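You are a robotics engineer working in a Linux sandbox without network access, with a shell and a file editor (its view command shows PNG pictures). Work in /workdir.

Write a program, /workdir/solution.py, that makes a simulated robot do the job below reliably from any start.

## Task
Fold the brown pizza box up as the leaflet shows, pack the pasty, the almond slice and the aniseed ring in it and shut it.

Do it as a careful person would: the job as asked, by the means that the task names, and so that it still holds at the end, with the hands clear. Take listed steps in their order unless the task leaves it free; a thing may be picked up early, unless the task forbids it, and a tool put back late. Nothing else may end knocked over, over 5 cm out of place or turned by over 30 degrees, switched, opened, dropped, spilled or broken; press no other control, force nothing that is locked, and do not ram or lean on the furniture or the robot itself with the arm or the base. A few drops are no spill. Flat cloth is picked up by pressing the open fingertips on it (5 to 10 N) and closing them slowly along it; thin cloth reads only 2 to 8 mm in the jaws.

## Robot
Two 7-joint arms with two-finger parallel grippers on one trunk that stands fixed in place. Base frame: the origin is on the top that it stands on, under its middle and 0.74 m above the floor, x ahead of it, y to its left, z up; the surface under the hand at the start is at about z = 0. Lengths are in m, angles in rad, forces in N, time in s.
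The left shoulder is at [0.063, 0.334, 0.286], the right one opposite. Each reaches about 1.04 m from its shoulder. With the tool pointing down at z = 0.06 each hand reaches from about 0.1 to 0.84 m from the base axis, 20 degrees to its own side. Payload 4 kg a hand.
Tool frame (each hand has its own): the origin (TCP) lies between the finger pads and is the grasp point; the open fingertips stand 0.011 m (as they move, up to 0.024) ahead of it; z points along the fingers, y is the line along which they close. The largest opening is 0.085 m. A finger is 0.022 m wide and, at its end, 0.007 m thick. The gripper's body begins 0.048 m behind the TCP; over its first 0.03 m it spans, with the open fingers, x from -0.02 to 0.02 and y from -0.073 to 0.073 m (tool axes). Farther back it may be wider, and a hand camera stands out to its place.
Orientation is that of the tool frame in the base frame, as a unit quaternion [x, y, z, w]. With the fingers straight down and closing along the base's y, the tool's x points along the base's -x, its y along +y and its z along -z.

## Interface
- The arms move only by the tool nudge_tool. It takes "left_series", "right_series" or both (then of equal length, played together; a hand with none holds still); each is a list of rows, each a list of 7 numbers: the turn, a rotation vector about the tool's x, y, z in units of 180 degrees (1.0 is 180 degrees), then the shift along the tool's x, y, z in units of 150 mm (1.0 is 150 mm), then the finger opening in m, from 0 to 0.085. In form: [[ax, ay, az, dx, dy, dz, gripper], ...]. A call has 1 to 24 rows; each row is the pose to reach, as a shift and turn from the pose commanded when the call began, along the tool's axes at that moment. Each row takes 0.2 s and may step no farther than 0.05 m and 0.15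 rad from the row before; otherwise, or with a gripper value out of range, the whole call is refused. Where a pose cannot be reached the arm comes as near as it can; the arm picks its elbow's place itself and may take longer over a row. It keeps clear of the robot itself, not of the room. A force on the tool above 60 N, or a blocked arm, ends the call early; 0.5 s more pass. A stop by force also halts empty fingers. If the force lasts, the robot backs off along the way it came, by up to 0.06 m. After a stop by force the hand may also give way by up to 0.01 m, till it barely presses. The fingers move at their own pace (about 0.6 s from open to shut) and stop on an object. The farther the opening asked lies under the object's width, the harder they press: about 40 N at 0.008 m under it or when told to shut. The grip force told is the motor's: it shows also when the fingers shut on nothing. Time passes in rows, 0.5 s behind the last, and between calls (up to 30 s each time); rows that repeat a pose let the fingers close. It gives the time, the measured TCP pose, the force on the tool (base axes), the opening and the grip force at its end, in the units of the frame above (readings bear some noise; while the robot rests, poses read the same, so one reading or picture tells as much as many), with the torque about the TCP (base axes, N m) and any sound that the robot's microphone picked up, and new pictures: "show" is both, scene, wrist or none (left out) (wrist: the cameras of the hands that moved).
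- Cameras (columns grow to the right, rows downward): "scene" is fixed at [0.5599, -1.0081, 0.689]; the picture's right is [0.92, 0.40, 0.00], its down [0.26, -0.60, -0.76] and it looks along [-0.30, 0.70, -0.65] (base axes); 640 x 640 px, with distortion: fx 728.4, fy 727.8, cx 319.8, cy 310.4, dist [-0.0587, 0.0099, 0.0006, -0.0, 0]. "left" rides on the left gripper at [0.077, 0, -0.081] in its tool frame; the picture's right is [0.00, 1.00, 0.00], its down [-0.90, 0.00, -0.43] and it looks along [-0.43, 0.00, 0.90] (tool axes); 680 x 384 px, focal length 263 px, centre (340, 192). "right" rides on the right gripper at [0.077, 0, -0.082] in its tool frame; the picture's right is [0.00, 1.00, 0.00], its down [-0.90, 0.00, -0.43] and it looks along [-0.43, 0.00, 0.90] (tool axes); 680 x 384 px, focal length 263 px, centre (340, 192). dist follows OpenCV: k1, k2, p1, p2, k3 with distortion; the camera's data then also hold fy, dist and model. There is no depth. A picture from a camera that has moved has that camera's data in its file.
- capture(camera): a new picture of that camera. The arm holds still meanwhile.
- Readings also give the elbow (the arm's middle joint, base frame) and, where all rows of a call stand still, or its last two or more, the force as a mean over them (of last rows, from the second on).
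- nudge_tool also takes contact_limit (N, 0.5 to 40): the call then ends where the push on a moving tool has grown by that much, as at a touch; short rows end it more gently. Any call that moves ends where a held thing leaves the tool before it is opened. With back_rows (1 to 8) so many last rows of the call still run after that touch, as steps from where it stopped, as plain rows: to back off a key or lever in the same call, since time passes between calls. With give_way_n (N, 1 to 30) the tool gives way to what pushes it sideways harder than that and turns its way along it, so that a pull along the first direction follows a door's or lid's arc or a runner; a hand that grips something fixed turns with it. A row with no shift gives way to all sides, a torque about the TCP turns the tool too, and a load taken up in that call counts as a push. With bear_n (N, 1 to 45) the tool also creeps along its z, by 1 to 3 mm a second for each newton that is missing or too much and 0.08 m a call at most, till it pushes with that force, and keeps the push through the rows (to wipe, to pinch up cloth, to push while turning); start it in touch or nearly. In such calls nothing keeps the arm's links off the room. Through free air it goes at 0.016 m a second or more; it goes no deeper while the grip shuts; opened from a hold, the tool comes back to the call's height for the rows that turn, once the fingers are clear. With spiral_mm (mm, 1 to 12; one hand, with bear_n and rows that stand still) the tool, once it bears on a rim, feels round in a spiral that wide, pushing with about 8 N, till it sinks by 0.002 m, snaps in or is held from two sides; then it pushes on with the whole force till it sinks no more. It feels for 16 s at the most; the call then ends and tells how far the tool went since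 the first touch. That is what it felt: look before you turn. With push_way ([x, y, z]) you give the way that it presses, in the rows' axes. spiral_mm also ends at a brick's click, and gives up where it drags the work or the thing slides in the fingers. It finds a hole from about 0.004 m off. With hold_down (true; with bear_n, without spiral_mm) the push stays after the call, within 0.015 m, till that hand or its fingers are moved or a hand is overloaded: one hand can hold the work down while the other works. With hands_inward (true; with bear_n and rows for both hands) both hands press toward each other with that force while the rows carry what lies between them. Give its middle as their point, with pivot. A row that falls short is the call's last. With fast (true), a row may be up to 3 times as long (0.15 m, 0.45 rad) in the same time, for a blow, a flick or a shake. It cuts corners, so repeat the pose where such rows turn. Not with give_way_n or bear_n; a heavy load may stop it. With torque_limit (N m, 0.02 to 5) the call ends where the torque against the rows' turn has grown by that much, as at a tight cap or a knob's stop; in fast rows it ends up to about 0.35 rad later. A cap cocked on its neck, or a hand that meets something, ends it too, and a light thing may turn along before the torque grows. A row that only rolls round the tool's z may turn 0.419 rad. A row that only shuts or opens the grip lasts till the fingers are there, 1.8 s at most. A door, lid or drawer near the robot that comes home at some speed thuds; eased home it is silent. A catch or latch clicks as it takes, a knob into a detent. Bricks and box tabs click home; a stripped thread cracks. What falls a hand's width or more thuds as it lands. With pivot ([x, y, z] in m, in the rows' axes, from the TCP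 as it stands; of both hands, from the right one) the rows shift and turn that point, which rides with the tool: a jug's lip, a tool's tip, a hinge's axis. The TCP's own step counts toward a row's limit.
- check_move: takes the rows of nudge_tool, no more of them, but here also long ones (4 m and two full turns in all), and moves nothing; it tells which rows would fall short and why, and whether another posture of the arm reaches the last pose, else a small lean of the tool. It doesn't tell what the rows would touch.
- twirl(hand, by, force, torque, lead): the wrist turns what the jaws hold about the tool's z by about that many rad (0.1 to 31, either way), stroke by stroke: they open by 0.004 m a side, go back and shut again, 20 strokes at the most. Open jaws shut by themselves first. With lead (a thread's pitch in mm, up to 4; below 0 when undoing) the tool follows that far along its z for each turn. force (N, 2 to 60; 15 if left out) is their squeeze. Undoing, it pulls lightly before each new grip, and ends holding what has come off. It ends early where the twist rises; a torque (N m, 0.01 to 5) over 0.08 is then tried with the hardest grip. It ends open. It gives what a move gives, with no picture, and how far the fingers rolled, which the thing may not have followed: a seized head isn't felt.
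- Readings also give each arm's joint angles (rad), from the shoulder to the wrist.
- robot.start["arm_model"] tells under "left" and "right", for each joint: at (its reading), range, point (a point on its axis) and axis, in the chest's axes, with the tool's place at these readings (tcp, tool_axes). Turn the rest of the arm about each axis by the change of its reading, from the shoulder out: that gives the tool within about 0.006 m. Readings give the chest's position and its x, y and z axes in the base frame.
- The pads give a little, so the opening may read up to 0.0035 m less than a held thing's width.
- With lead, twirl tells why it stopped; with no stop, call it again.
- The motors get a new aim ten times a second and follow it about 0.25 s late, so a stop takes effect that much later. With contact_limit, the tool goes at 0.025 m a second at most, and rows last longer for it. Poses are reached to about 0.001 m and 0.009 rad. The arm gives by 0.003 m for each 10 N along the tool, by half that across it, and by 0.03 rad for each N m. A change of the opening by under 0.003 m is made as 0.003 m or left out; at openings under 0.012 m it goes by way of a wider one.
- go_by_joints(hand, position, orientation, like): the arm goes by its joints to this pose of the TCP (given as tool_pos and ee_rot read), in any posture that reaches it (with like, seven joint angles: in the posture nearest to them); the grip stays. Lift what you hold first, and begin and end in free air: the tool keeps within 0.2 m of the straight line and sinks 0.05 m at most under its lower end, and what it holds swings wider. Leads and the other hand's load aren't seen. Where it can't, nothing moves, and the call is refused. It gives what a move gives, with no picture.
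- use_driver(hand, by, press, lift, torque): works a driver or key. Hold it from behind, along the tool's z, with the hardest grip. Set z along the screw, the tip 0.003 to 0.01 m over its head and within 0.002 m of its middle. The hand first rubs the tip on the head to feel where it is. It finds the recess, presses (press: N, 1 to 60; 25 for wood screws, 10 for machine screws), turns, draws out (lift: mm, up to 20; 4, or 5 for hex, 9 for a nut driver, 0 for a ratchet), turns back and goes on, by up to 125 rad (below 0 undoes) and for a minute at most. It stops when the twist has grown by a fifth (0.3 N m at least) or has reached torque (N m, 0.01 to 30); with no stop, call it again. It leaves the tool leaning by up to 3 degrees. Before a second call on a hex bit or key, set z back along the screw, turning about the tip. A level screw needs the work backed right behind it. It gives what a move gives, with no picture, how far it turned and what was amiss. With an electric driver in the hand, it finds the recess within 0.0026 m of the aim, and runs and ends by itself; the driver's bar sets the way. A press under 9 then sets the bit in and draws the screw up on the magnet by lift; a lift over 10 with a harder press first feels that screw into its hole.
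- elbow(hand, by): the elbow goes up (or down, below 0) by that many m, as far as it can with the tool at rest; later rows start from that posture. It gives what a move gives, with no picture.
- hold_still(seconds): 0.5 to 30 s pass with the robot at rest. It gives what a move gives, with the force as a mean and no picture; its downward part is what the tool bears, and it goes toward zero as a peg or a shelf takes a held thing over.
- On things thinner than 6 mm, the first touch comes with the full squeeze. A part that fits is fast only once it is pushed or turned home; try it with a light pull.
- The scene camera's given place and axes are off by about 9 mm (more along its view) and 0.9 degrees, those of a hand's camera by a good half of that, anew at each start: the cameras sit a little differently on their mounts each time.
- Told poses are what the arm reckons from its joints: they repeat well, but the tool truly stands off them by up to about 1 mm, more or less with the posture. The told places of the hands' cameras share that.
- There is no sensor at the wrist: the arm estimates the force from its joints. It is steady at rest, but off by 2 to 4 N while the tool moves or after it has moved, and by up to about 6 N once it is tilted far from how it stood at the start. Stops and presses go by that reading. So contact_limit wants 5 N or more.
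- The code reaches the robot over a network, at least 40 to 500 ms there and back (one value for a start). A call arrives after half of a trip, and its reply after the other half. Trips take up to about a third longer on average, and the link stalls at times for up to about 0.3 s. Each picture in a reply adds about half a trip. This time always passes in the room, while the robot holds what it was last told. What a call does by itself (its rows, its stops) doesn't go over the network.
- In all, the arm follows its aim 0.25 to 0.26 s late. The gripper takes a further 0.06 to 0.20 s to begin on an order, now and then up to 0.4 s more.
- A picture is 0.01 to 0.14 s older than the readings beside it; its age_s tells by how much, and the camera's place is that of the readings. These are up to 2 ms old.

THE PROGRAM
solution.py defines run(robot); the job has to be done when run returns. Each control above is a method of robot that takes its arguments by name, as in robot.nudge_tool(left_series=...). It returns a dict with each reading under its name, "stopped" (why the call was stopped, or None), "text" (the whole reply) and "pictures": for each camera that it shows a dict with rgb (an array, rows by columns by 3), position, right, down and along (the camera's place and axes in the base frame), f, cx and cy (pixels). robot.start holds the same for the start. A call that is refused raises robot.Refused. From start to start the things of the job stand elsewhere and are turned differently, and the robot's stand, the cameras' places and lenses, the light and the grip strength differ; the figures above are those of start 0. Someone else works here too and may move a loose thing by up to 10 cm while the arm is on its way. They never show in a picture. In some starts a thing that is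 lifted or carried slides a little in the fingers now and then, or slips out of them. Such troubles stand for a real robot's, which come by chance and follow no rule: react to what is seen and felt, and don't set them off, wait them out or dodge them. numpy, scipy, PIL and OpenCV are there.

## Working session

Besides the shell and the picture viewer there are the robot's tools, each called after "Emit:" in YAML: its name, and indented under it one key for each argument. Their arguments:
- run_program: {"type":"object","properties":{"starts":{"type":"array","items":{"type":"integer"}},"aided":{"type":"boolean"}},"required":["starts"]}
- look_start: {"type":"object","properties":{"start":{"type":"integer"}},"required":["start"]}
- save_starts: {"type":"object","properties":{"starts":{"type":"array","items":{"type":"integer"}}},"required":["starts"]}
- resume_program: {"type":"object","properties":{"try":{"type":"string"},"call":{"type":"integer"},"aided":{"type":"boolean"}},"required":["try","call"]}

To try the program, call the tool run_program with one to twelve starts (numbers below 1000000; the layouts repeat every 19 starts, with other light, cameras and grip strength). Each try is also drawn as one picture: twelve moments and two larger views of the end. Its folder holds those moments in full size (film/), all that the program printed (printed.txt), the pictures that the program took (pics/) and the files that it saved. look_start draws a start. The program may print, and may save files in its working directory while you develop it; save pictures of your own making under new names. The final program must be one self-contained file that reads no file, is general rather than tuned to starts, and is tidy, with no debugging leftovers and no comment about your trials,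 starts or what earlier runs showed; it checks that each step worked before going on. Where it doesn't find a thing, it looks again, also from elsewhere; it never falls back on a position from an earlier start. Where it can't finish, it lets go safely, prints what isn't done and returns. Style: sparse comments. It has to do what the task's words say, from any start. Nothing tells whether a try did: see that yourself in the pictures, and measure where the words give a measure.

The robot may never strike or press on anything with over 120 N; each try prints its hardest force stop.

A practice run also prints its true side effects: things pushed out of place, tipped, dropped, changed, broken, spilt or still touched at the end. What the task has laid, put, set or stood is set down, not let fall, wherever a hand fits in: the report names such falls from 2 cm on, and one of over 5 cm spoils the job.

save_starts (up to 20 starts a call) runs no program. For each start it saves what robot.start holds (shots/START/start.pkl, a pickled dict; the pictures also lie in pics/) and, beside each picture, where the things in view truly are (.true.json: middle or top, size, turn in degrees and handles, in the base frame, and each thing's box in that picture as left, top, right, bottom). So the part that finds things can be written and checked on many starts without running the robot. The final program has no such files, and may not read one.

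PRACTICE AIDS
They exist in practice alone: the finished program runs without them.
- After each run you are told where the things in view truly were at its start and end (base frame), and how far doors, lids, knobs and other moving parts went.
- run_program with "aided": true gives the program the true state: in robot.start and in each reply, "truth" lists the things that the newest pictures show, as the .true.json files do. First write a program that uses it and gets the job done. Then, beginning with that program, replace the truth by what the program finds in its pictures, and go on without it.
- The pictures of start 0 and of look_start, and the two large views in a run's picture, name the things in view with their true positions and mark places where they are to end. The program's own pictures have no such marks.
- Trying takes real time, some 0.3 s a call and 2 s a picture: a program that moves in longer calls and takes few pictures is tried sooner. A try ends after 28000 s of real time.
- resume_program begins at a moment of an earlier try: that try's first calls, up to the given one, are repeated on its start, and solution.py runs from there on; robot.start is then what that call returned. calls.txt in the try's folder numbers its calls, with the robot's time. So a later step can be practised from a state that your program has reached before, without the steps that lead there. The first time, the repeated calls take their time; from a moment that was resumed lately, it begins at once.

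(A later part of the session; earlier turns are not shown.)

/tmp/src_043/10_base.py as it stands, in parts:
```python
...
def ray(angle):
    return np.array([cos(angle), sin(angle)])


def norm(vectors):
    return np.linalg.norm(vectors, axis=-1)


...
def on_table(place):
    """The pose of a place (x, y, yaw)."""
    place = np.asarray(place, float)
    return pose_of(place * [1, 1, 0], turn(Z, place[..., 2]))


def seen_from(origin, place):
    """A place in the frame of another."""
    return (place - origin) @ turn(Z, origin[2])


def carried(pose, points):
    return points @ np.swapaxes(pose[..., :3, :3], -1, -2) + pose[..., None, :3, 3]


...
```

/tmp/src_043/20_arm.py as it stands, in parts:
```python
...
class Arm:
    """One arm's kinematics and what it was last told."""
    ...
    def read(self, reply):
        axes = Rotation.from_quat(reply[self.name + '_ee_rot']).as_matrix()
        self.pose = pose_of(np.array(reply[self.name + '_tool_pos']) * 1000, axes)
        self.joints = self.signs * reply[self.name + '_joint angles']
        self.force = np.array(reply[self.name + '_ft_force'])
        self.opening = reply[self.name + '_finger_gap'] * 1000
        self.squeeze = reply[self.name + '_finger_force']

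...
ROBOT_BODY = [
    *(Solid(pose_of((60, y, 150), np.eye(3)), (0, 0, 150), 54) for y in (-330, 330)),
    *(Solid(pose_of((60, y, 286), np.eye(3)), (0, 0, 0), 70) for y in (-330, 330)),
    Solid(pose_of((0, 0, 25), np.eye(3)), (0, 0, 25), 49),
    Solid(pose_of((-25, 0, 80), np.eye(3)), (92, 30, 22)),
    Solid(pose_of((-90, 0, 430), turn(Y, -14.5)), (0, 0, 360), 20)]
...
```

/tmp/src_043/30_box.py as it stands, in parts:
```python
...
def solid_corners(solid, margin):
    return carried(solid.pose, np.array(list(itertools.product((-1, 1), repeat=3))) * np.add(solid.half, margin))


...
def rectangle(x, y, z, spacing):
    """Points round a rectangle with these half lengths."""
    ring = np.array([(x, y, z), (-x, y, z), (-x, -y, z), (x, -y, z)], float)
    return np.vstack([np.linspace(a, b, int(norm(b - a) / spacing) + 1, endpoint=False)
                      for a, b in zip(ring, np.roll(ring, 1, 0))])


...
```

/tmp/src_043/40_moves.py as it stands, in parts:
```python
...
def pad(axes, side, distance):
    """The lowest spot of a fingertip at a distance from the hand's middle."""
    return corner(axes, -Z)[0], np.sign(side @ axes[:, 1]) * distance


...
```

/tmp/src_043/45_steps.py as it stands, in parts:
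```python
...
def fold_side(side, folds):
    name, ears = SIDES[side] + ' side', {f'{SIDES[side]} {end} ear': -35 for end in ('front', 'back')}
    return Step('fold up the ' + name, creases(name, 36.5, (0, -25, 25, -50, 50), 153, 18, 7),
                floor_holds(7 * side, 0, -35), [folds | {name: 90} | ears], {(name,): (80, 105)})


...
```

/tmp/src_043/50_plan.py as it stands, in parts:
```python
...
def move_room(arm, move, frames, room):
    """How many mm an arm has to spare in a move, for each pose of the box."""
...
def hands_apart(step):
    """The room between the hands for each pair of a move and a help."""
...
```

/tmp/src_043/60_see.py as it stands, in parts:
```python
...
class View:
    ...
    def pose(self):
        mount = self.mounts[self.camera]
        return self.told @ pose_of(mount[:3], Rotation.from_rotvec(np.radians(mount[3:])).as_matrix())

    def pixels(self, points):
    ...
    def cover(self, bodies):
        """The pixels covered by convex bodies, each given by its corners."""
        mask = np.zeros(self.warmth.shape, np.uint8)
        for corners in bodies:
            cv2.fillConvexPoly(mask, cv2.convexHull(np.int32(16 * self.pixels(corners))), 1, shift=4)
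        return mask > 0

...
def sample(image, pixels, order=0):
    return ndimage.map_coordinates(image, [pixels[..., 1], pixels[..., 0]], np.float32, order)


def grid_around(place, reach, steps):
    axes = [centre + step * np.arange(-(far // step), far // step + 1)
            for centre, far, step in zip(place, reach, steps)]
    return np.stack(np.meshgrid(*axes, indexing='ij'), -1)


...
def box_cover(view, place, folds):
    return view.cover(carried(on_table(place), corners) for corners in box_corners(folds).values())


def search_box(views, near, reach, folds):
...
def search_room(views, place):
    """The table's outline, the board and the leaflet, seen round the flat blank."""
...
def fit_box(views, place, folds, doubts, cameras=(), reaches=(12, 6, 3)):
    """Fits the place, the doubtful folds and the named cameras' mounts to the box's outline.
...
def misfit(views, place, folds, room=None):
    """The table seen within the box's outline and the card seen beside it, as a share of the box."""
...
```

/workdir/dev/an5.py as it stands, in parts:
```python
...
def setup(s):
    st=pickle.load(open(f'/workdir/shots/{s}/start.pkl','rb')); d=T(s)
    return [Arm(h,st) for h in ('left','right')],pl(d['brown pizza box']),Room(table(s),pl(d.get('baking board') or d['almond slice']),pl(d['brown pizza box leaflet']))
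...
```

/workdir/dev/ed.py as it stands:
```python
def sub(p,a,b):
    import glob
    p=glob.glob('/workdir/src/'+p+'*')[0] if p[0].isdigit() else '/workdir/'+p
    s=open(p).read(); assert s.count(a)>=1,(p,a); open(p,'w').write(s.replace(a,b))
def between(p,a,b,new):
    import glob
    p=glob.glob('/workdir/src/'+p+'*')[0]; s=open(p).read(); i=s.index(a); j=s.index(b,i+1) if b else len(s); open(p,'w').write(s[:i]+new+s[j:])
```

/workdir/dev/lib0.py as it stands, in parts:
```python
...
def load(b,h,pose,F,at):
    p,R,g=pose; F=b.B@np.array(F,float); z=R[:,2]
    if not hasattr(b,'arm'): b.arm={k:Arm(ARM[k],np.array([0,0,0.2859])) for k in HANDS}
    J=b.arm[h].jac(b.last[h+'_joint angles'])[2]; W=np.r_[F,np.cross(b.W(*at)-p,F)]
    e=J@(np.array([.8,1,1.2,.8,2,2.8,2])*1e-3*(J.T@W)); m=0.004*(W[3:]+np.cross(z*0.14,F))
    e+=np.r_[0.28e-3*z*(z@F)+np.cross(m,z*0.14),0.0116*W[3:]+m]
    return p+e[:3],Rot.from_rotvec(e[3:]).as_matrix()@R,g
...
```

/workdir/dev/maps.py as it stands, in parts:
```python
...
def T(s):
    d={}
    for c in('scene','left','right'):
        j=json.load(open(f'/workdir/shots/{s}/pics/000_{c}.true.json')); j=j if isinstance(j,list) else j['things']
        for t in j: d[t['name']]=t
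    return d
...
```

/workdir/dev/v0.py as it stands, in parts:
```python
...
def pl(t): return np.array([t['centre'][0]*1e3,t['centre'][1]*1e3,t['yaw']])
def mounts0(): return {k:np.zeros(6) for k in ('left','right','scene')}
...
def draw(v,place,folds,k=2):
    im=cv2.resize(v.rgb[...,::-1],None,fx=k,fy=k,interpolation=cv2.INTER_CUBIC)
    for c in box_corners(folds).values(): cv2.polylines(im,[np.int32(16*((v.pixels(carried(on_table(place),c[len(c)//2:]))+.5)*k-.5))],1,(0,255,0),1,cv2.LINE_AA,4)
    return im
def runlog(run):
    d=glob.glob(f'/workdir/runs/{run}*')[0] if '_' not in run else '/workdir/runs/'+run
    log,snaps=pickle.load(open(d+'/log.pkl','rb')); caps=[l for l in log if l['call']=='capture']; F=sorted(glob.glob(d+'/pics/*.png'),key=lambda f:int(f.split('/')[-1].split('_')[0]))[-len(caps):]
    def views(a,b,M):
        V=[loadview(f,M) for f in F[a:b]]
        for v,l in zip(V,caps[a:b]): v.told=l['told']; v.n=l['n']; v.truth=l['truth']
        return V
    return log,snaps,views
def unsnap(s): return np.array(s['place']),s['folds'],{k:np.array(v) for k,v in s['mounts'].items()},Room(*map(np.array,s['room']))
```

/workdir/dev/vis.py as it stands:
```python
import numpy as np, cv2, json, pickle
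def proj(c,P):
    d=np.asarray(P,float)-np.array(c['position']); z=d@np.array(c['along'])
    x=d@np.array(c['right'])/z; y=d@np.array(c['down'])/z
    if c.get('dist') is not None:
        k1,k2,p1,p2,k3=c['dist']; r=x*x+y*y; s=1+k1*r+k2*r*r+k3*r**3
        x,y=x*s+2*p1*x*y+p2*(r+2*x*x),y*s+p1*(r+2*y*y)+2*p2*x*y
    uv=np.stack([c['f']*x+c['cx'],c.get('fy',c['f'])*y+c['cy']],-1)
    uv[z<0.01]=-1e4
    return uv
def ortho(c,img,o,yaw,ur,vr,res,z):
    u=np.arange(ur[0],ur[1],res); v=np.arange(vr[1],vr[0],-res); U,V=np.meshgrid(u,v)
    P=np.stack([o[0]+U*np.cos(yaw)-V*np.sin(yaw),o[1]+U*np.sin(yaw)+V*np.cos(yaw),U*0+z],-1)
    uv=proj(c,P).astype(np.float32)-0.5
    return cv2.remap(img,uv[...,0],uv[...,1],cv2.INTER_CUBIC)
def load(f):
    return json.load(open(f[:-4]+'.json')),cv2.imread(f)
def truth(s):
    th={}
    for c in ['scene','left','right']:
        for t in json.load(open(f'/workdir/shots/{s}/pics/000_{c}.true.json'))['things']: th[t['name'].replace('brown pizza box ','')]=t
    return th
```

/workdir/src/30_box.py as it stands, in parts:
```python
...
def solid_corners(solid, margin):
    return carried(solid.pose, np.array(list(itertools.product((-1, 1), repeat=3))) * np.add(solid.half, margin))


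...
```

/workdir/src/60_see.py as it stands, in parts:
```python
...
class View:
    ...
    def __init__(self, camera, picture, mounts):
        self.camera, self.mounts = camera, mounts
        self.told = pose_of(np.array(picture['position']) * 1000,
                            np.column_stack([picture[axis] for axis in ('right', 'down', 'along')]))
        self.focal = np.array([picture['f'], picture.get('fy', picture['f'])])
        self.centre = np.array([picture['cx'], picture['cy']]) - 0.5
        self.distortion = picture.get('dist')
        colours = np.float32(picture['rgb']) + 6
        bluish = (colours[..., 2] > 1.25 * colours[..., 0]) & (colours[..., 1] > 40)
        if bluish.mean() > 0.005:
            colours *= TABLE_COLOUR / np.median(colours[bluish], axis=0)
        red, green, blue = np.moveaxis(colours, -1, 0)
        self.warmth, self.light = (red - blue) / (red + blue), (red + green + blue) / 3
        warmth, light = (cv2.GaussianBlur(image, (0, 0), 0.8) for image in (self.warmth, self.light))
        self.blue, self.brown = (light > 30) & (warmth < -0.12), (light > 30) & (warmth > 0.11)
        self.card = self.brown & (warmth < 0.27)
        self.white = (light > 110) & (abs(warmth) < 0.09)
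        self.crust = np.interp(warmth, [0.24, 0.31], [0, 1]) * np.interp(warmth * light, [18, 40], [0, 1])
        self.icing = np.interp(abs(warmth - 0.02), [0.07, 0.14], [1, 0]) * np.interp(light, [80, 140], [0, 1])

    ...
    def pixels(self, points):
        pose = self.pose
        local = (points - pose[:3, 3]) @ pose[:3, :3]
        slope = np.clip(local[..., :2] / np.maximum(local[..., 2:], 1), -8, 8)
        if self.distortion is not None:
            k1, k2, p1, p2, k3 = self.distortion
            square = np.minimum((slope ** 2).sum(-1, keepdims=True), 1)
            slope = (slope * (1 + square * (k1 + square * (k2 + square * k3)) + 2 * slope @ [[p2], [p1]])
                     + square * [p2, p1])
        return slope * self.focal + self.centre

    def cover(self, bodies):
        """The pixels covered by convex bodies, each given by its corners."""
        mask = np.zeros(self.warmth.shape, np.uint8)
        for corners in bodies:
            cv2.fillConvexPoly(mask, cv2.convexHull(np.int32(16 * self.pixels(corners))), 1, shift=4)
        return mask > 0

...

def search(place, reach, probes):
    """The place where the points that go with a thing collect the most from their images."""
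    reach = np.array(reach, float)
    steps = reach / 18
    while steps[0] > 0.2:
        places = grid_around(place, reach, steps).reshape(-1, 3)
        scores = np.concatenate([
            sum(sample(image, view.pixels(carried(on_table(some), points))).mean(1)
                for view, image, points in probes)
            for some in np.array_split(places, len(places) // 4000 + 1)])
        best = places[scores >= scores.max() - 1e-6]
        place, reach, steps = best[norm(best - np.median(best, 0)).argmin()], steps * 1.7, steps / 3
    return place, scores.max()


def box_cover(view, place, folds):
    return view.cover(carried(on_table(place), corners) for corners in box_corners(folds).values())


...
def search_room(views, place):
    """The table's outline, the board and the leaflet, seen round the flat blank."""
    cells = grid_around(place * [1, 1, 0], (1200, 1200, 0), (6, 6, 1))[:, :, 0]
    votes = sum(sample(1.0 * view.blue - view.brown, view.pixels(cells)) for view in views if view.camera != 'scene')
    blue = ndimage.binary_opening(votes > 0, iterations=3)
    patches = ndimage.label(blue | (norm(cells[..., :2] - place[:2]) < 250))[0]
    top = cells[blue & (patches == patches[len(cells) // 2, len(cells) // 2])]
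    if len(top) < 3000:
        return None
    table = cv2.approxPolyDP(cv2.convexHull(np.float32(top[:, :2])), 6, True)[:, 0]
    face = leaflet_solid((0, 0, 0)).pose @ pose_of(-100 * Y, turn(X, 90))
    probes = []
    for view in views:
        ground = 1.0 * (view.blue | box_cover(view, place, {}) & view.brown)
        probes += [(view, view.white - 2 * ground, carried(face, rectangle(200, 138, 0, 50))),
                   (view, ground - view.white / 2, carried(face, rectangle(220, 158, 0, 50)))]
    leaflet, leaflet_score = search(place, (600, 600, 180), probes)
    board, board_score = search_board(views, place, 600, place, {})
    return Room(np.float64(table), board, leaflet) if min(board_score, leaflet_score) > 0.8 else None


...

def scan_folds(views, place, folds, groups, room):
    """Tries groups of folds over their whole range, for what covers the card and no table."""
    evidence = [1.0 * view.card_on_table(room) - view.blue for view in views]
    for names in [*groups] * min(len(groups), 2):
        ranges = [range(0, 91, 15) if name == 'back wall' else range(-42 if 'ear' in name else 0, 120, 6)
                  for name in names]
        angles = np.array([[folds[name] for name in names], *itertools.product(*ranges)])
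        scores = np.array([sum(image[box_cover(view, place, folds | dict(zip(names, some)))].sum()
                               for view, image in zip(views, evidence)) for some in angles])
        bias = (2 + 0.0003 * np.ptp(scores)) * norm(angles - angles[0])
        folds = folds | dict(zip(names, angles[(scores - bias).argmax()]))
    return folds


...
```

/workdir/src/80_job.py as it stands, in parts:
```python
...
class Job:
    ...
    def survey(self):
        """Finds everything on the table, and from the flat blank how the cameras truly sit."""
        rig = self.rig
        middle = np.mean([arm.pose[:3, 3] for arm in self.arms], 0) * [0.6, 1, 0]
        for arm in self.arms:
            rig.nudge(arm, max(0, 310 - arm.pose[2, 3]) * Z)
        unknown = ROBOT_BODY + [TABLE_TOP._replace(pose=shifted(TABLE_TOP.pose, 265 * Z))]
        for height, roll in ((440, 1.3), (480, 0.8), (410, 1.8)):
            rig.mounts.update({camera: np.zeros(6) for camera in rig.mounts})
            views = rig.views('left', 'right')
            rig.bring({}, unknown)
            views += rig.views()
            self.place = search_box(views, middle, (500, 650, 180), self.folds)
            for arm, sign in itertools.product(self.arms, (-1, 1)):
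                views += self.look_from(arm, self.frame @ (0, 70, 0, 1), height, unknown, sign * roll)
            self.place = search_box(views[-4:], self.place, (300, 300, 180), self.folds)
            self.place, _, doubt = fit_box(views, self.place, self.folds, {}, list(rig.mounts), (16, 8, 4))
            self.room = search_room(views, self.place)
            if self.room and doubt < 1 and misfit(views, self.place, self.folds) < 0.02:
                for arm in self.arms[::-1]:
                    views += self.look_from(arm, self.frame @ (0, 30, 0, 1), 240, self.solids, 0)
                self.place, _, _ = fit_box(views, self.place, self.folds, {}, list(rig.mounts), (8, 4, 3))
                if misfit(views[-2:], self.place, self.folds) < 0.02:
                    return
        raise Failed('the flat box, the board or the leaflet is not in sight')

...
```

View /tmp/o.png

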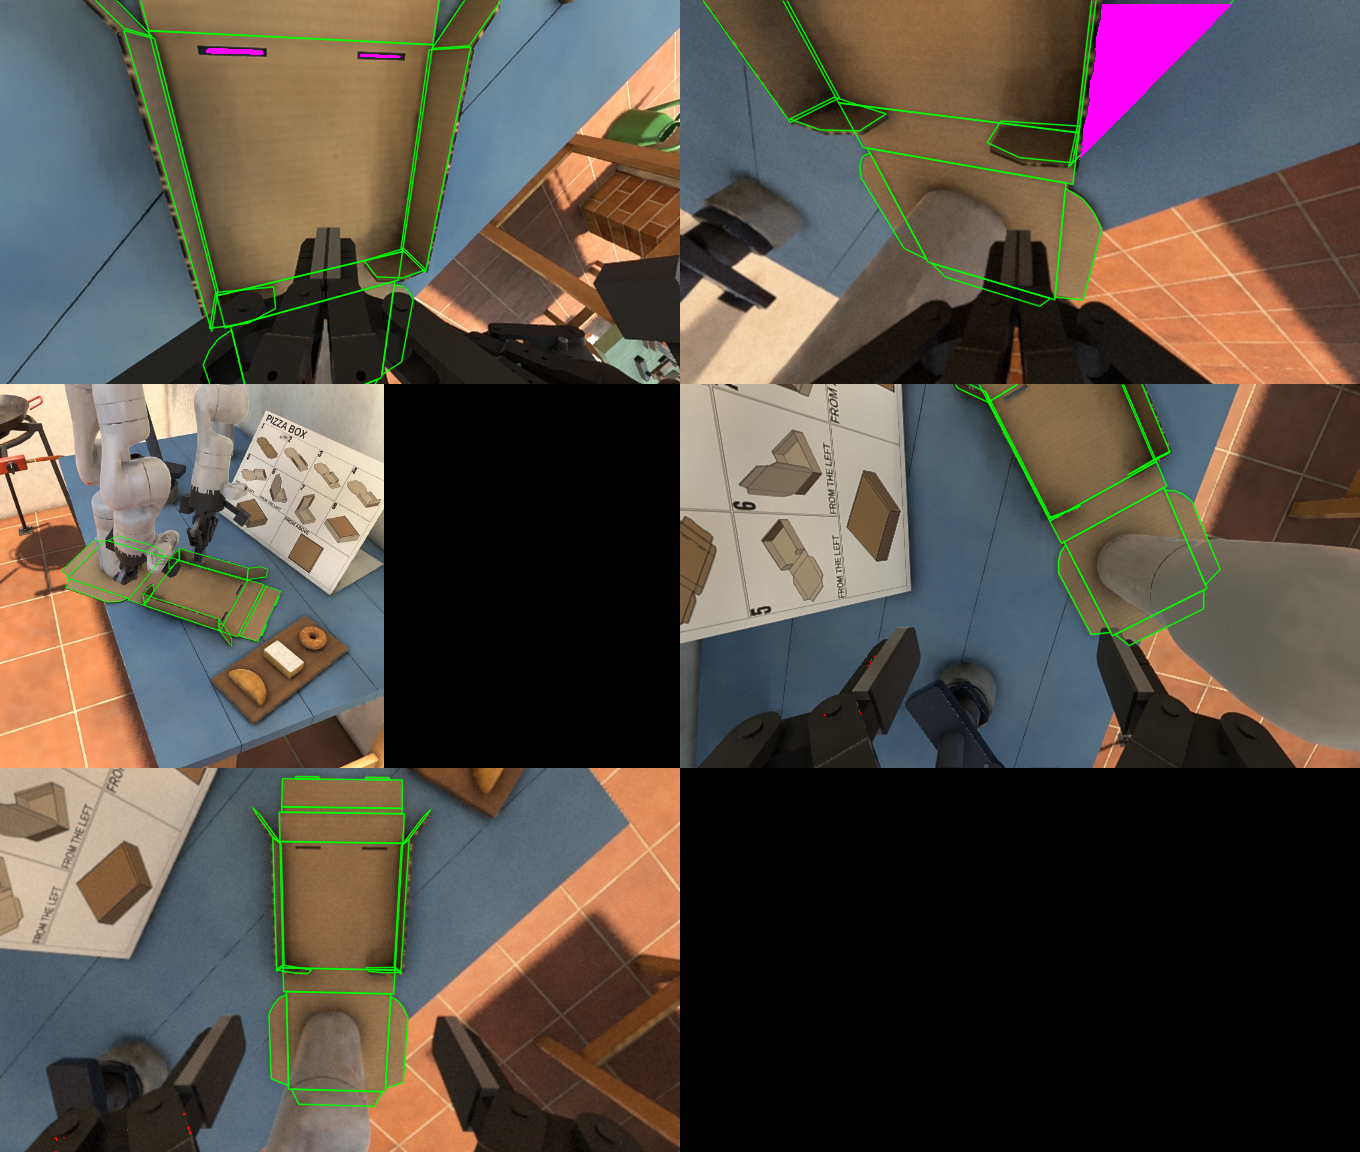

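```bash
cd /workdir && export OMP_NUM_THREADS=1 && cat > /tmp/e.py <<'EOF'
exec(open('/workdir/dev/ed.py').read())
sub('60',"""np.maximum(local[..., 2:], 1), -8, 8)""","""np.maximum(local[..., 2:], 1), -60, 60)""")
sub('60',"""        mask = np.zeros(self.warmth.shape, np.uint8)
        for corners in bodies:
            cv2.fillConvexPoly(mask, cv2.convexHull(np.int32(16 * self.pixels(corners))), 1, shift=4)
""","""        mask, pose = np.zeros(self.warmth.shape, np.uint8), self.pose
        for corners in bodies:
            depth = (corners - pose[:3, 3]) @ pose[:3, 2:3] - 10
            ahead, behind = np.nonzero((depth > 0) & (depth.T < 0))
            cuts = (corners[behind] * depth[ahead] - corners[ahead] * depth[behind]) / (depth[ahead] - depth[behind])
            if len(corners := np.vstack([corners[depth[:, 0] > 0], cuts])):
                cv2.fillConvexPoly(mask, cv2.convexHull(np.int32(16 * self.pixels(corners))), 1, shift=4)
""")
EOF
python /tmp/e.py; python dev/mr.py 044_start0 96
cat > dev/sv.py <<'EOF'
# replay the survey offline: sv.py RUN [first picture]
exec(open('/workdir/dev/v0.py').read())
log,snaps,rv=runlog(sys.argv[1]); k=int(sys.argv[2]) if len(sys.argv)>2 else 0
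M=mounts0(); views=rv(k,k+9,M); s=int(glob.glob(f'/workdir/runs/{sys.argv[1]}*')[0].split('start')[-1]); d=T(s%19)
st=pickle.load(open(f'/workdir/shots/{s%19}/start.pkl','rb')); arms=[Arm(h,st) for h in('left','right')]
middle = np.mean([arm.pose[:3, 3] for arm in arms], 0) * [0.6, 1, 0]
p=search_box(views[:5],middle,(500,650,180),{}); print('first',p,'true',pl(d['brown pizza box']))
p=search_box(views[-4:],p,(300,300,180),{}); print('second',p)
p,_,doubt=fit_box(views,p,{},{},list(M),(16,8,4)); print(p,doubt,misfit(views,p,{}),[round(float(misfit([v],p,{})),3) for v in views],*M.values())
_s=search
def search(*a):
    r=_s(*a); print('  search',r); return r
room=search_room(views,p); print(room and (room.table,room.board,room.leaflet), pl(d.get('baking board') or d['almond slice']),pl(d['brown pizza box leaflet']))
out=[]
for v in views[1:]:
    im=draw(v,p,{},1); c=box_cover(v,p,{}); im[v.blue&ndimage.binary_erosion(c,iterations=4)]=(255,0,255)
    out.append(np.pad(cv2.resize(im,(384,384)),((0,0),(0,296),(0,0))) if v.camera=='scene' else im)
cv2.imwrite('/tmp/o.png',cv2.resize(np.vstack([np.hstack(out[i:i+2]) for i in range(0,len(out),2)]),None,fx=.75,fy=.75))
EOF
python dev/sv.py 044_start17
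```

```text
3 [ 266.19 -346.28   89.2 ] {'right side': 85, 'right front ear': -37, 'right back ear': 84, 'left side': 88, 'left front ear': -36, 'left back ear': 88} doubt 0.14 misfit 0.0025 0.0026 [np.float64(0.005), np.float64(0.0), np.float64(0.0)]
4 [ 266.12 -345.64   89.08] {'right side': 86, 'right front ear': -37, 'right back ear': 83, 'left side': 87, 'left front ear': -36, 'left back ear': 90} doubt 0.13 misfit 0.0022 0.0023 [np.float64(0.005), np.float64(0.0), np.float64(0.0), np.float64(0.001)]
5 [ 266.71 -345.6    89.04] {'right side': 86, 'right front ear': -37, 'right back ear': 82, 'left side': 87, 'left front ear': -36, 'left back ear': 88} doubt 0.11 misfit 0.0018 0.0021 [np.float64(0.005), np.float64(0.0), np.float64(0.0), np.float64(0.001), np.float64(0.001)]
true [ 265.5  -345.5    89.04] {'right front ear': -36.6, 'left front ear': -35.0, 'right side': 85.7, 'left side': 84.3, 'right back ear': 83.6, 'left back ear': 86.8}
first [  55.96  -19.   -180.74] true [  60. -160.   -5.]
second [  76.33  -15.3  -185.19]
[  68.12   -0.35 -180.62] 0.3560760089026572 0.06786175930335397 [inf, inf, 0.029, 0.005, 0.064, 0.07, 0.089, 0.065, 0.1] [2.39 2.5  0.7  0.29 0.05 0.24] [ -2.73   2.7  -10.53   0.89   0.37   0.13] [-0.23 -2.04 -1.74  0.91  1.11 -1.85]
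  search (array([411.33, -50.14, -89.88]), np.float32(5.7583337))
  search (array([ 274.3 , -478.13,  -98.4 ]), np.float32(6.866667))
(array([[ 620.12,  593.65],
       [ 134.12,  599.65],
       [ -27.88,  593.65],
       [ -45.88,  575.65],
       [-159.88,   11.65],
       [ -57.88, -516.35],
       [  14.12, -594.35],
       [ 614.12, -594.35],
       [ 632.12, -576.35],
       [ 644.12, -318.35],
       [ 644.12,  455.65],
       [ 638.12,  575.65]]), array([ 274.3 , -478.13,  -98.4 ]), array([411.33, -50.14, -89.88])) [ 273. -482.   82.] [412. -47. -89.]
```

View /tmp/o.png

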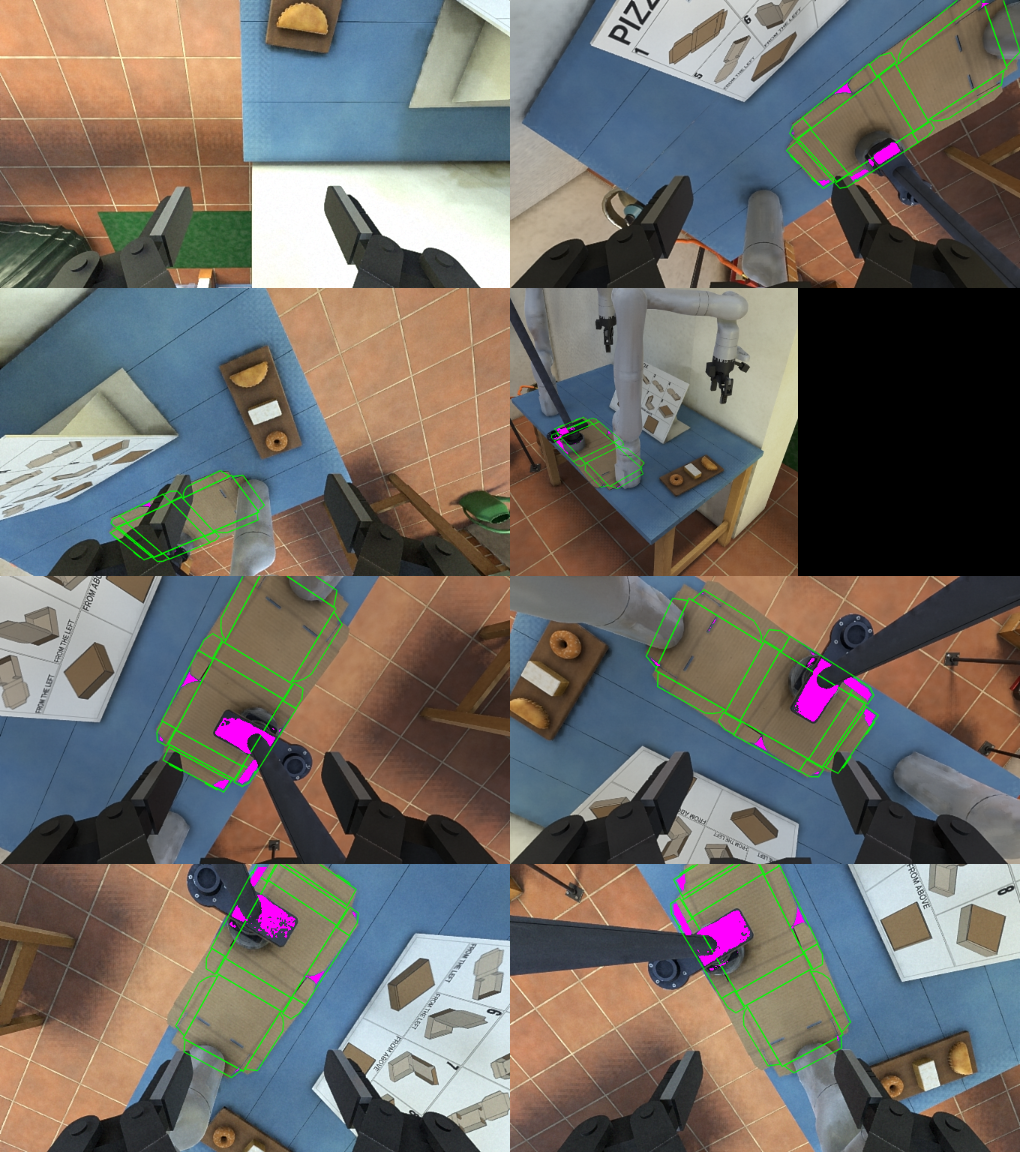

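```bash
cd /workdir && export OMP_NUM_THREADS=1 && cat > /tmp/e.py <<'EOF'
exec(open('/workdir/dev/ed.py').read())
sub('30',"""    return carried(solid.pose, np.array(list(itertools.product((-1, 1), repeat=3))) * np.add(solid.half, margin))
""","""    signs = np.array(list(itertools.product((-1, 1), repeat=3)))
    return carried(solid.pose, signs * np.add(solid.half, solid.radius + margin))
""")
sub('60',"""        colours = np.float32(picture['rgb']) + 6
""","""        hidden = self.cover(solid_corners(solid, 0) for solid in ROBOT_BODY)
        colours = np.float32(picture['rgb']) + 6
""")
sub('60',"""        self.blue, self.brown = (light > 30) & (warmth < -0.12), (light > 30) & (warmth > 0.11)
""","""        light[hidden] = 0
        self.blue, self.brown = (light > 30) & (warmth < -0.12), (light > 30) & (warmth > 0.11)
""")
sub('60',"""        hidden = self.cover(solid_corners(solid, 0) for solid in ROBOT_BODY)
        colours =""","""        colours =""")
sub('60',"light[hidden] = 0","light[self.cover(solid_corners(solid, 0) for solid in ROBOT_BODY)] = 0")
EOF
python /tmp/e.py; python dev/sv.py 044_start17 | cut -c1-250 | head -6;  python dev/sv.py 044_start17 9| cut -c1-250 | head -3;  python dev/sv.py 044_start17 18| cut -c1-250 | head -3; python - <<'EOF'
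exec(open('/workdir/dev/v0.py').read())
np.set_printoptions(precision=0)
for s in range(19):
    d=T(s); print(s,pl(d['brown pizza box']),pl(d.get('baking board') or d['almond slice']),pl(d['brown pizza box leaflet']), seen_from(pl(d['brown pizza box leaflet']),pl(d['brown pizza box'])),seen_from(pl(d['brown pizza box leaflet']),pl(d.get('baking board') or d['almond slice'])))
EOF
```

```text
first [  56.65  -19.89 -180.12] true [  60. -160.   -5.]
second [  74.96  -20.3  -184.44]
[  67.95   -0.99 -180.38] 0.36862893736627017 0.01791647664342954 [inf, inf, 0.013, 0.006, 0.02, 0.021, 0.024, 0.011, 0.022] [1.49 4.16 1.59 0.5  0.12 0.19] [-1.75 -0.66 -8.77  0.54  0.36  0.21] [ 1.42 -5.37  1.68  0.95  0.62 -0.56]
  search (array([411.57, -56.96, -89.27]), np.float32(5.273958))
  search (array([ 270.42, -478.77,  -97.73]), np.float32(6.1307697))
(array([[ 619.95,  593.01],
first [  60.08  -19.89 -180.49] true [  60. -160.   -5.]
second [  79.01  -17.01 -186.67]
[  68.45   -1.87 -180.39] 0.39792397900480725 0.018968531015130217 [0.012, 0.029, 0.013, 0.005, 0.004, 0.018, 0.018, 0.022, 0.027] [ 2.91  6.18 -1.95  0.68  0.12 -0.15] [-0.09 -8.89 -4.71 -0.37  0.42  0.5 ] [-2.5   0.11 -2.88  0.88  0.51  1.57]
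first [  58.7   -20.34 -181.36] true [  60. -160.   -5.]
second [  66.52  -20.75 -183.21]
[  67.79   -1.59 -180.44] 0.2800973431813991 0.02275099144228762 [0.013, 0.027, 0.013, 0.005, 0.021, 0.028, 0.021, 0.032, 0.025] [ 0.31  4.18 -0.17  0.46  0.4   0.14] [-0.93 -7.95 -5.17 -0.31  0.44  0.44] [ 1.58 -5.28  1.25  0.97  0.62 -0.7 ]
0 [ 263. -376.   23.] [ 499. -469.  -28.] [420. -46. -32.] [  42. -363.   55.] [ 291. -317.    4.]
1 [ 345. -419.   17.] [ 553. -574.  137.] [ 563. -186.  -50.] [  38. -317.   67.] [ 291. -257.  187.]
2 [ 301. -355.   60.] [ 624. -505.  125.] [ 495. -156.  -54.] [  47. -274.  114.] [ 358. -101.  179.]
3 [ 291. -461.   33.] [ 573. -514.  -30.] [ 451. -109.  -34.] [  64. -381.   67.] [ 328. -268.    4.]
4 [ 279. -443.   69.] [ 482. -607.  134.] [ 562. -206.  -54.] [  25. -368.  123.] [ 277. -300.  188.]
5 [ 317. -361.   72.] [ 543. -554.  150.] [ 501. -121.  -32.] [ -29. -301.  104.] [ 265. -345.  182.]
6 [ 305. -368.   72.] [ 524. -573.  118.] [ 475. -110.  -34.] [   3. -309.  106.] [ 300. -356.  152.]
7 [ 275. -311.   42.] [ 428. -561.  -44.] [ 460. -114.  -61.] [  83. -257.  103.] [ 375. -245.   17.]
8 [ 294. -369.   44.] [ 447. -560.  -46.] [339. -33. -33.] [ 145. -306.   77.] [ 378. -383.  -13.]
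9 [ 176. -214.   34.] [ 408. -507.  148.] [482. -92. -45.] [-130. -303.   79.] [ 241. -346.  193.]
10 [169.  58. -14.] [ 292. -278.   99.] [ 454.   55. -103.] [  61. -278.   89.] [361. -83. 202.]
11 [ 263. -429.   18.] [ 492. -596.  -24.] [ 573. -255.  -39.] [-131. -330.   57.] [ 152. -316.   15.]
12 [ 313. -437.   66.] [ 492. -623.  160.] [ 591. -230.  -54.] [   4. -347.  120.] [ 260. -311.  214.]
13 [ 275. -416.   19.] [ 584. -540.  -44.] [ 442. -115.  -51.] [ 129. -319.   70.] [ 420. -157.    7.]
14 [ 269. -413.   25.] [ 501. -543.  -34.] [ 518. -118.  -34.] [ -41. -384.   59.] [ 224. -362.    0.]
15 [ 306. -419.   51.] [ 560. -578.  135.] [ 468. -113.  -52.] [ 141. -316.  103.] [ 423. -214.  187.]
16 [ 189. -168.   20.] [ 331. -462.  -41.] [442. -50. -55.] [ -48. -275.   75.] [ 274. -327.   14.]
17 [  60. -160.   -5.] [ 273. -482.   82.] [412. -47. -89.] [ 107. -354.   84.] [ 433. -147.  171.]
18 [ 278. -421.   44.] [ 560. -547.  115.] [ 444. -128.  -59.] [ 166. -293.  103.] [ 419. -116.  174.]
```

```bash
cd /workdir && export OMP_NUM_THREADS=1 && cat > /tmp/e.py <<'EOF'
exec(open('/workdir/dev/ed.py').read())
sub('60',"""def scan_folds(""",'''def fit_blank(views, near):
    """Fits the flat blank, which looks much the same end for end, and the cameras' mounts."""
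    def fitted(guess):
        place, _, doubt = fit_box(views, guess, {}, {}, list(views[0].mounts), (16, 8, 4))
        return misfit(views, place, {}), doubt, place

    place = search_box(views, near, (300, 300, 180), {})
    turned = search_box(views, place + (*157 * ray(place[2] + 90), 180), (50, 50, 20), {})
    return fitted(min(place, turned, key=lambda guess: fitted(guess)[0]))


def scan_folds(''')
sub('80',"""            self.place = search_box(views[-4:], self.place, (300, 300, 180), self.folds)
            self.place, _, doubt = fit_box(views, self.place, self.folds, {}, list(rig.mounts), (16, 8, 4))
            self.room = search_room(views, self.place)
            if self.room and doubt < 1 and misfit(views, self.place, self.folds) < 0.02:
""","""            wrong, doubt, self.place = fit_blank(views, self.place)
            self.room = search_room(views, self.place)
            if self.room and doubt < 1 and wrong < 0.012:
""")
sub('dev/sv.py',"""p=search_box(views[-4:],p,(300,300,180),{}); print('second',p)
p,_,doubt=fit_box(views,p,{},{},list(M),(16,8,4));""","t=time.time(); _,doubt,p=fit_blank(views,p); print(time.time()-t);")
EOF
python /tmp/e.py; python dev/sv.py 044_start17 | cut -c1-250;  python dev/sv.py 044_start17 9| cut -c1-250 | head -3;  python dev/sv.py 044_start4| cut -c1-250 | head -30
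cat > /tmp/p.py <<'EOF'
exec(open('/workdir/dev/an5.py').read().split("if __name__")[0])
log,snaps,rv=runlog('044_start4'); place,folds,M,room=unsnap(snaps[0]); arms,_,_=setup(4)
for side in (1,-1):
    st=fold_side(side,folds); fr=on_table(place)[None]
    print(side,'between',(hands_apart(st)>3).sum(1))
    for a in arms:
        print(a.name,'moves',np.array([move_room(a,m,fr,room)[0] for m in st.moves]))
        print(a.name,'helps',np.array([move_room(a,m,fr,room)[0] for m in st.helps]).reshape(12,8).max(1))
    print(hands_apart(st).max(0).reshape(12,8).max(1))
EOF
python /tmp/p.py
```

```text
first [  56.65  -19.89 -180.12] true [  60. -160.   -5.]
10.089013814926147
[  60.48 -159.47   -4.91] 0.1727460019558744 0.0018153574365690963 [inf, inf, 0.0, 0.0, 0.0, 0.003, 0.003, 0.003, 0.001] [ 1.17  3.73 -0.45  0.38  0.29  0.01] [-3.44 -3.74 -5.86  0.21  0.69  0.17] [ 6.69  5.92 -9.21  0.8   1.04 -0.29]
  search (array([410.28, -54.95, -88.98]), np.float32(5.6052084))
  search (array([ 269.54, -482.11,   82.19]), np.float32(7.0256405))
(array([[ 618.48,  590.53],
       [ 126.48,  596.53],
       [ -11.52,  590.53],
       [ -29.52,  572.53],
       [ -53.52,  428.53],
       [ -53.52, -501.47],
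       [  18.48, -591.47],
       [ 522.48, -597.47],
       [ 618.48, -591.47],
       [ 636.48, -573.47],
       [ 642.48,  464.53],
       [ 636.48,  572.53]]), array([ 269.54, -482.11,   82.19]), array([410.28, -54.95, -88.98])) [ 273. -482.   82.] [412. -47. -89.]
first [  60.08  -19.89 -180.49] true [  60. -160.   -5.]
10.896954774856567
[  60.49 -159.54   -4.86] 0.18232042151154595 0.0007201560987003129 [0.0, 0.0, 0.0, 0.0, 0.0, 0.003, 0.002, 0.0, 0.0] [ 2.35  4.67 -0.93  0.46  0.18 -0.05] [-2.77 -4.89 -6.08  0.09  0.62  0.13] [ 7.21  5.81 -9.07  0.8   1.01 -0.32]
first [ 262.74 -436.12   68.64] true [ 279. -443.   69.]
10.459046840667725
[ 280.78 -442.91   69.1 ] 0.16197196039067177 0.00012551892778942572 [0.0, 0.001, 0.0, 0.0, 0.0, 0.0, 0.0, 0.0, 0.0] [ 4.82 -5.41 -3.92  0.62 -0.67 -0.2 ] [ 1.73  2.68 -7.67 -0.03  0.02  0.1 ] [-0.45  3.03 -4.84  0.56  0.14 -0.25]
  search (array([ 585.72, -164.31,  168.97]), np.float32(3.2187502))
  search (array([ 479.96, -607.93,  133.67]), np.float32(7.5589743))
(array([[ 856.78, -406.91],
       [ 592.78,   19.09],
       [ 388.78,  241.09],
       [ 100.78,  517.09],
       [-163.22,  259.09],
       [-379.22,   31.09],
       [ 448.78, -808.91],
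       [ 652.78, -616.91]]), array([ 479.96, -607.93,  133.67]), array([ 585.72, -164.31,  168.97])) [ 482. -607.  134.] [ 562. -206.  -54.]
1 between [12 12  8 23 23  8 11 14 14 11 14 14 18 14 14 18 13 11 11 13 21 21  7 29 29  7  8 17 17  8 21 21 31  7  7 31 16  4  4 16 27 27  5 36 36  5  4 21 21  4]
left moves [-52. -52. -52. -52. -32. -51.  -6.  -6. -12. -46.  -6. -44.  -6. -53. -54. -44.  -6. -52. -31. -20. -32.  -6. -53.  -6. -15. -54. -52.  -6.  -8. -53.  -6. -33.  -6. -43.  -6. -21.  -6. -48.  -6.
 -22. -16.  -6. -30.  -6.  -7.  -6. -48.  -6.  -1.  -6.]
left helps [-17.   8.  -2. -35.  -6.  -6.  -6.  -6.  -6.  -6.  -6.  -6.]
right moves [ -52.  -52.  -52.  -52.  -32.  -51.  -51.  -51.  -21.  -21.  -52.  -29.  -51.   -7.  -54.  -51.  -50.  -52.  -31.  -72.  -29.  -52.   -7.  -51.  -51.  -54.  -52.  -50.  -72.  -53.  -46.  -91.  -45.
  -69.  -47. -114.  -43.  -47.  -48. -137.  -91.  -46.  -69.  -45. -114.  -47.  -47.  -43. -137.  -48.]
right helps [ -17.  -39. -139. -193. -103.  -25.  -38.   -1.   24.   24.   20.   -4.]
[-16.   6.  20.  25.  21.  25.  25.  25.  21.  25.  20.   6.]
-1 between [12 12 23  8  8 23 14 11 11 14 14 14 14 18 18 14 11 13 13 11 21 21 29  7  7 29 17  8  8 17 21 21  7 31 31  7  4 16 16  4 27 27 36  5  5 36 21  4  4 21]
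left moves [-6. -6. -6. -6. -6. -6. -6. -6. -7. -7. -6. -6. -6. -6. -6. -6. -6. -6. -7. -7. -6. -6. -6. -6. -6. -6. -6. -6. -7. -7. -6. -6. -6. -6. -6. -6. -6. -6. -7. -7. -6. -6. -6. -6. -6. -6. -6. -6. -7.
 -7.]
left helps [-17.   8.  -2. -35.  -6.  -6.  -6.  -6.  -6.  -6.  -6.  -6.]
right moves [-37. -37. -28. -28. -47. -47. -19. -19.  -7.  -7. -64. -25. -52. -15. -18. -36. -40.  -5. -35.  -7. -21. -64. -11. -52. -31. -18.  -2. -40.  -7. -35. -50. -13. -33.  -3. -65. -23. -15. -17. -78.
  -7. -13. -50.  -3. -33. -23. -65.   5. -15.  -7. -78.]
right helps [ -17.  -39. -139. -193. -103.  -25.  -38.   -1.   24.   24.   20.   -4.]
[ 25.  25.  21.  25.  20.   6. -16.   6.  20.  25.  21.  25.]
```

View /tmp/o.png

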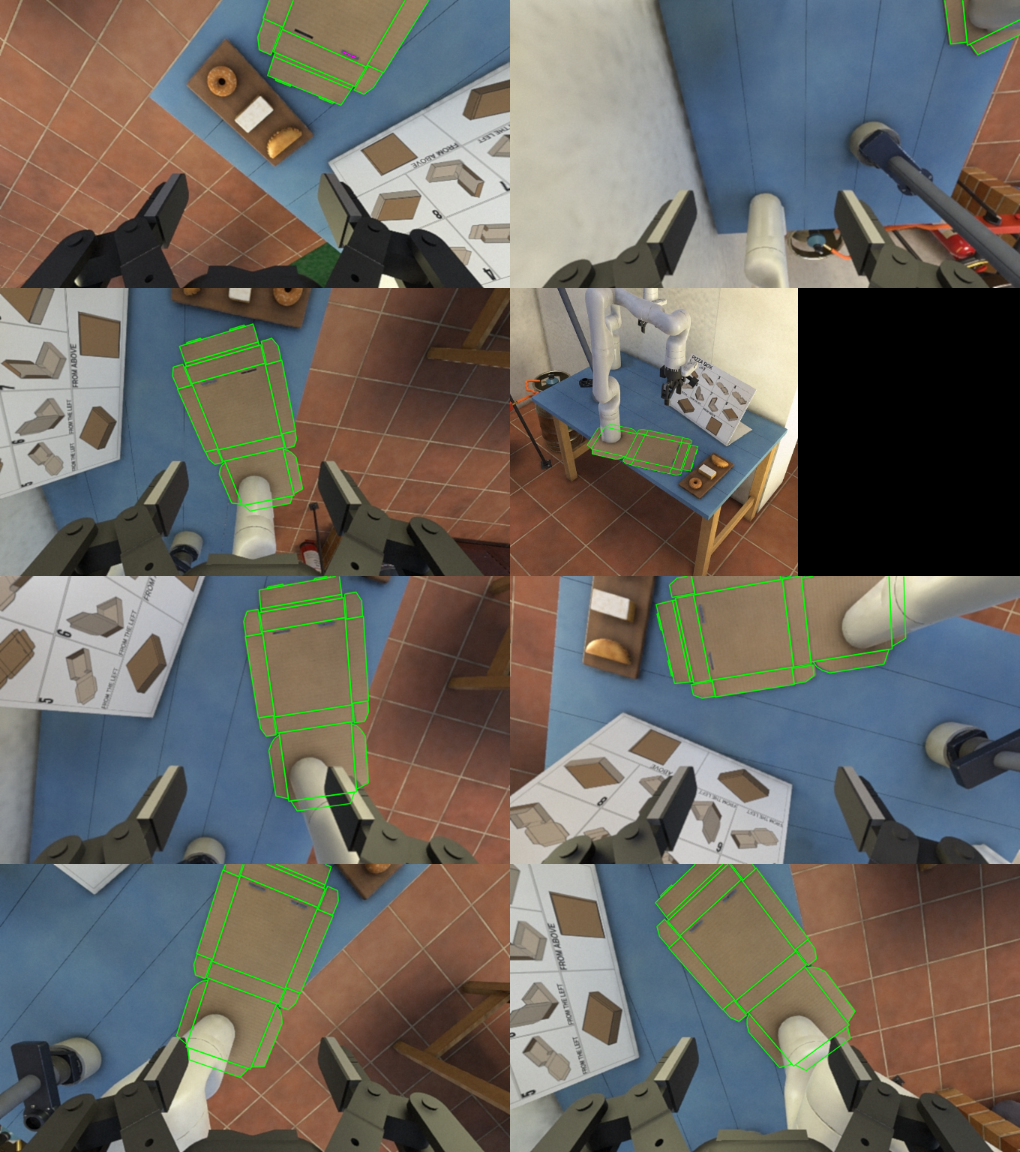

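```bash
cd /workdir && export OMP_NUM_THREADS=1 && cat > /tmp/e.py <<'EOF'
exec(open('/workdir/dev/ed.py').read())
between('60','def search(place','def box_cover','''def search(near, reach, probes):
    """The place where the points that go with a thing collect the most from their images."""
    def collect(grid):
        return np.array([sum(sample(image, view.pixels(carried(on_table(places), points))).mean(-1)
                             for view, image, points in probes) for places in grid])

    def narrow(place, steps):
        grid = grid_around(place, 1.7 * steps, steps / 3)
        scores = collect(grid[None])[0]
        best = grid[scores >= scores.max() - 1e-6]
        place = best[norm(best - np.median(best, 0)).argmin()]
        return narrow(place, steps / 3) if steps[0] > 2 else (place, scores.max())

    steps = np.divide(reach, 18)
    grid = grid_around(near, reach, steps)
    scores = ndimage.gaussian_filter(collect(grid), 0.5)
    peaks = scores == ndimage.maximum_filter(scores, 5)
    return max((narrow(place, steps) for place in grid[peaks][np.argsort(-scores[peaks])[:6]]),
               key=lambda found: found[1])


''')
sub('60',"""        probes += [(view, view.white - 2 * ground, carried(face, rectangle(200, 138, 0, 50))),
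                   (view, ground - view.white / 2, carried(face, rectangle(220, 158, 0, 50)))]
""","""        probes += [(view, image, carried(face, np.vstack([rectangle(210 + m, 148 + m, 0, 70) for m in margins])))
                   for image, margins in ((view.white - 2 * ground, (-8, -30)), (ground - view.white / 2, (8, 30)))]
""")
sub('dev/sv.py',"(room.table,room.board","(room.board")
EOF
python /tmp/e.py; for r in 044_start4 044_start17 044_start0 039; do python dev/sv.py $r | cut -c1-200; done
```

```text
first [ 262.74 -436.12   68.64] true [ 279. -443.   69.]
13.54696249961853
[ 280.79 -442.91   69.1 ] 0.16199283471084258 0.00012551951131070264 [0.0, 0.001, 0.0, 0.0, 0.0, 0.0, 0.0, 0.0, 0.0] [ 4.83 -5.41 -3.93  0.62 -0.67 -0.21] [ 1.71  2.69 -7.67 -0.03  0.02  0.1 ] [-0.48 
  search (array([ 560.62, -202.17,  -55.1 ]), np.float32(6.1614285))
  search (array([ 479.96, -607.93,  133.67]), np.float32(7.5589743))
(array([ 479.96, -607.93,  133.67]), array([ 560.62, -202.17,  -55.1 ])) [ 482. -607.  134.] [ 562. -206.  -54.]
first [ 56.65 -19.89 179.88] true [  60. -160.   -5.]
12.977317333221436
[  60.48 -159.47  355.09] 0.1727537399367776 0.001815379554440065 [inf, inf, 0.0, 0.0, 0.0, 0.003, 0.003, 0.003, 0.001] [ 1.18  3.72 -0.45  0.38  0.28  0.01] [-3.44 -3.74 -5.85  0.21  0.69  0.17] [ 6.
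  search (array([409.46, -51.65, 270.77]), np.float32(5.3890476))
  search (array([ 269.54, -481.69,  442.01]), np.float32(7.048718))
(array([ 269.54, -481.69,  442.01]), array([409.46, -51.65, 270.77])) [ 273. -482.   82.] [412. -47. -89.]
first [ 254.28 -358.82   21.98] true [ 263. -376.   23.]
13.280409097671509
[ 263.44 -377.03   23.25] 0.1077209910902002 4.889828404637062e-05 [0.0, 0.0, 0.0, 0.0, 0.0, 0.0, 0.0, 0.0, 0.0] [ 6.89  1.15 -3.61  0.28 -0.09 -0.01] [ 2.55 -4.78  2.16 -0.71 -0.88 -0.1 ] [ 0.38 -0.4
  search (array([421.47, -48.63, -31.56]), np.float32(5.450952))
  search (array([ 498.01, -468.39,  -27.8 ]), np.float32(9.879487))
(array([ 498.01, -468.39,  -27.8 ]), array([421.47, -48.63, -31.56])) [ 499. -469.  -28.] [420. -46. -32.]
first [ 340.63 -414.52   17.53] true [ 345. -419.   17.]
12.996847152709961
[ 344.68 -418.64   17.13] 0.10687711053819686 4.7407969279635906e-05 [0.0, 0.0, 0.0, 0.0, 0.0, 0.0, 0.0, 0.0, 0.0] [-6.95  0.93  4.91  0.23  0.41 -0.08] [ 3.99 -2.57 -1.14  0.26 -0.42  0.09] [-8.46  2
  search (array([ 557.44, -186.13,  -49.91]), np.float32(6.3480954))
  search (array([ 550.03, -574.2 ,  -42.93]), np.float32(7.502564))
(array([ 550.03, -574.2 ,  -42.93]), array([ 557.44, -186.13,  -49.91])) [ 553. -574.  137.] [ 563. -186.  -50.]
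```

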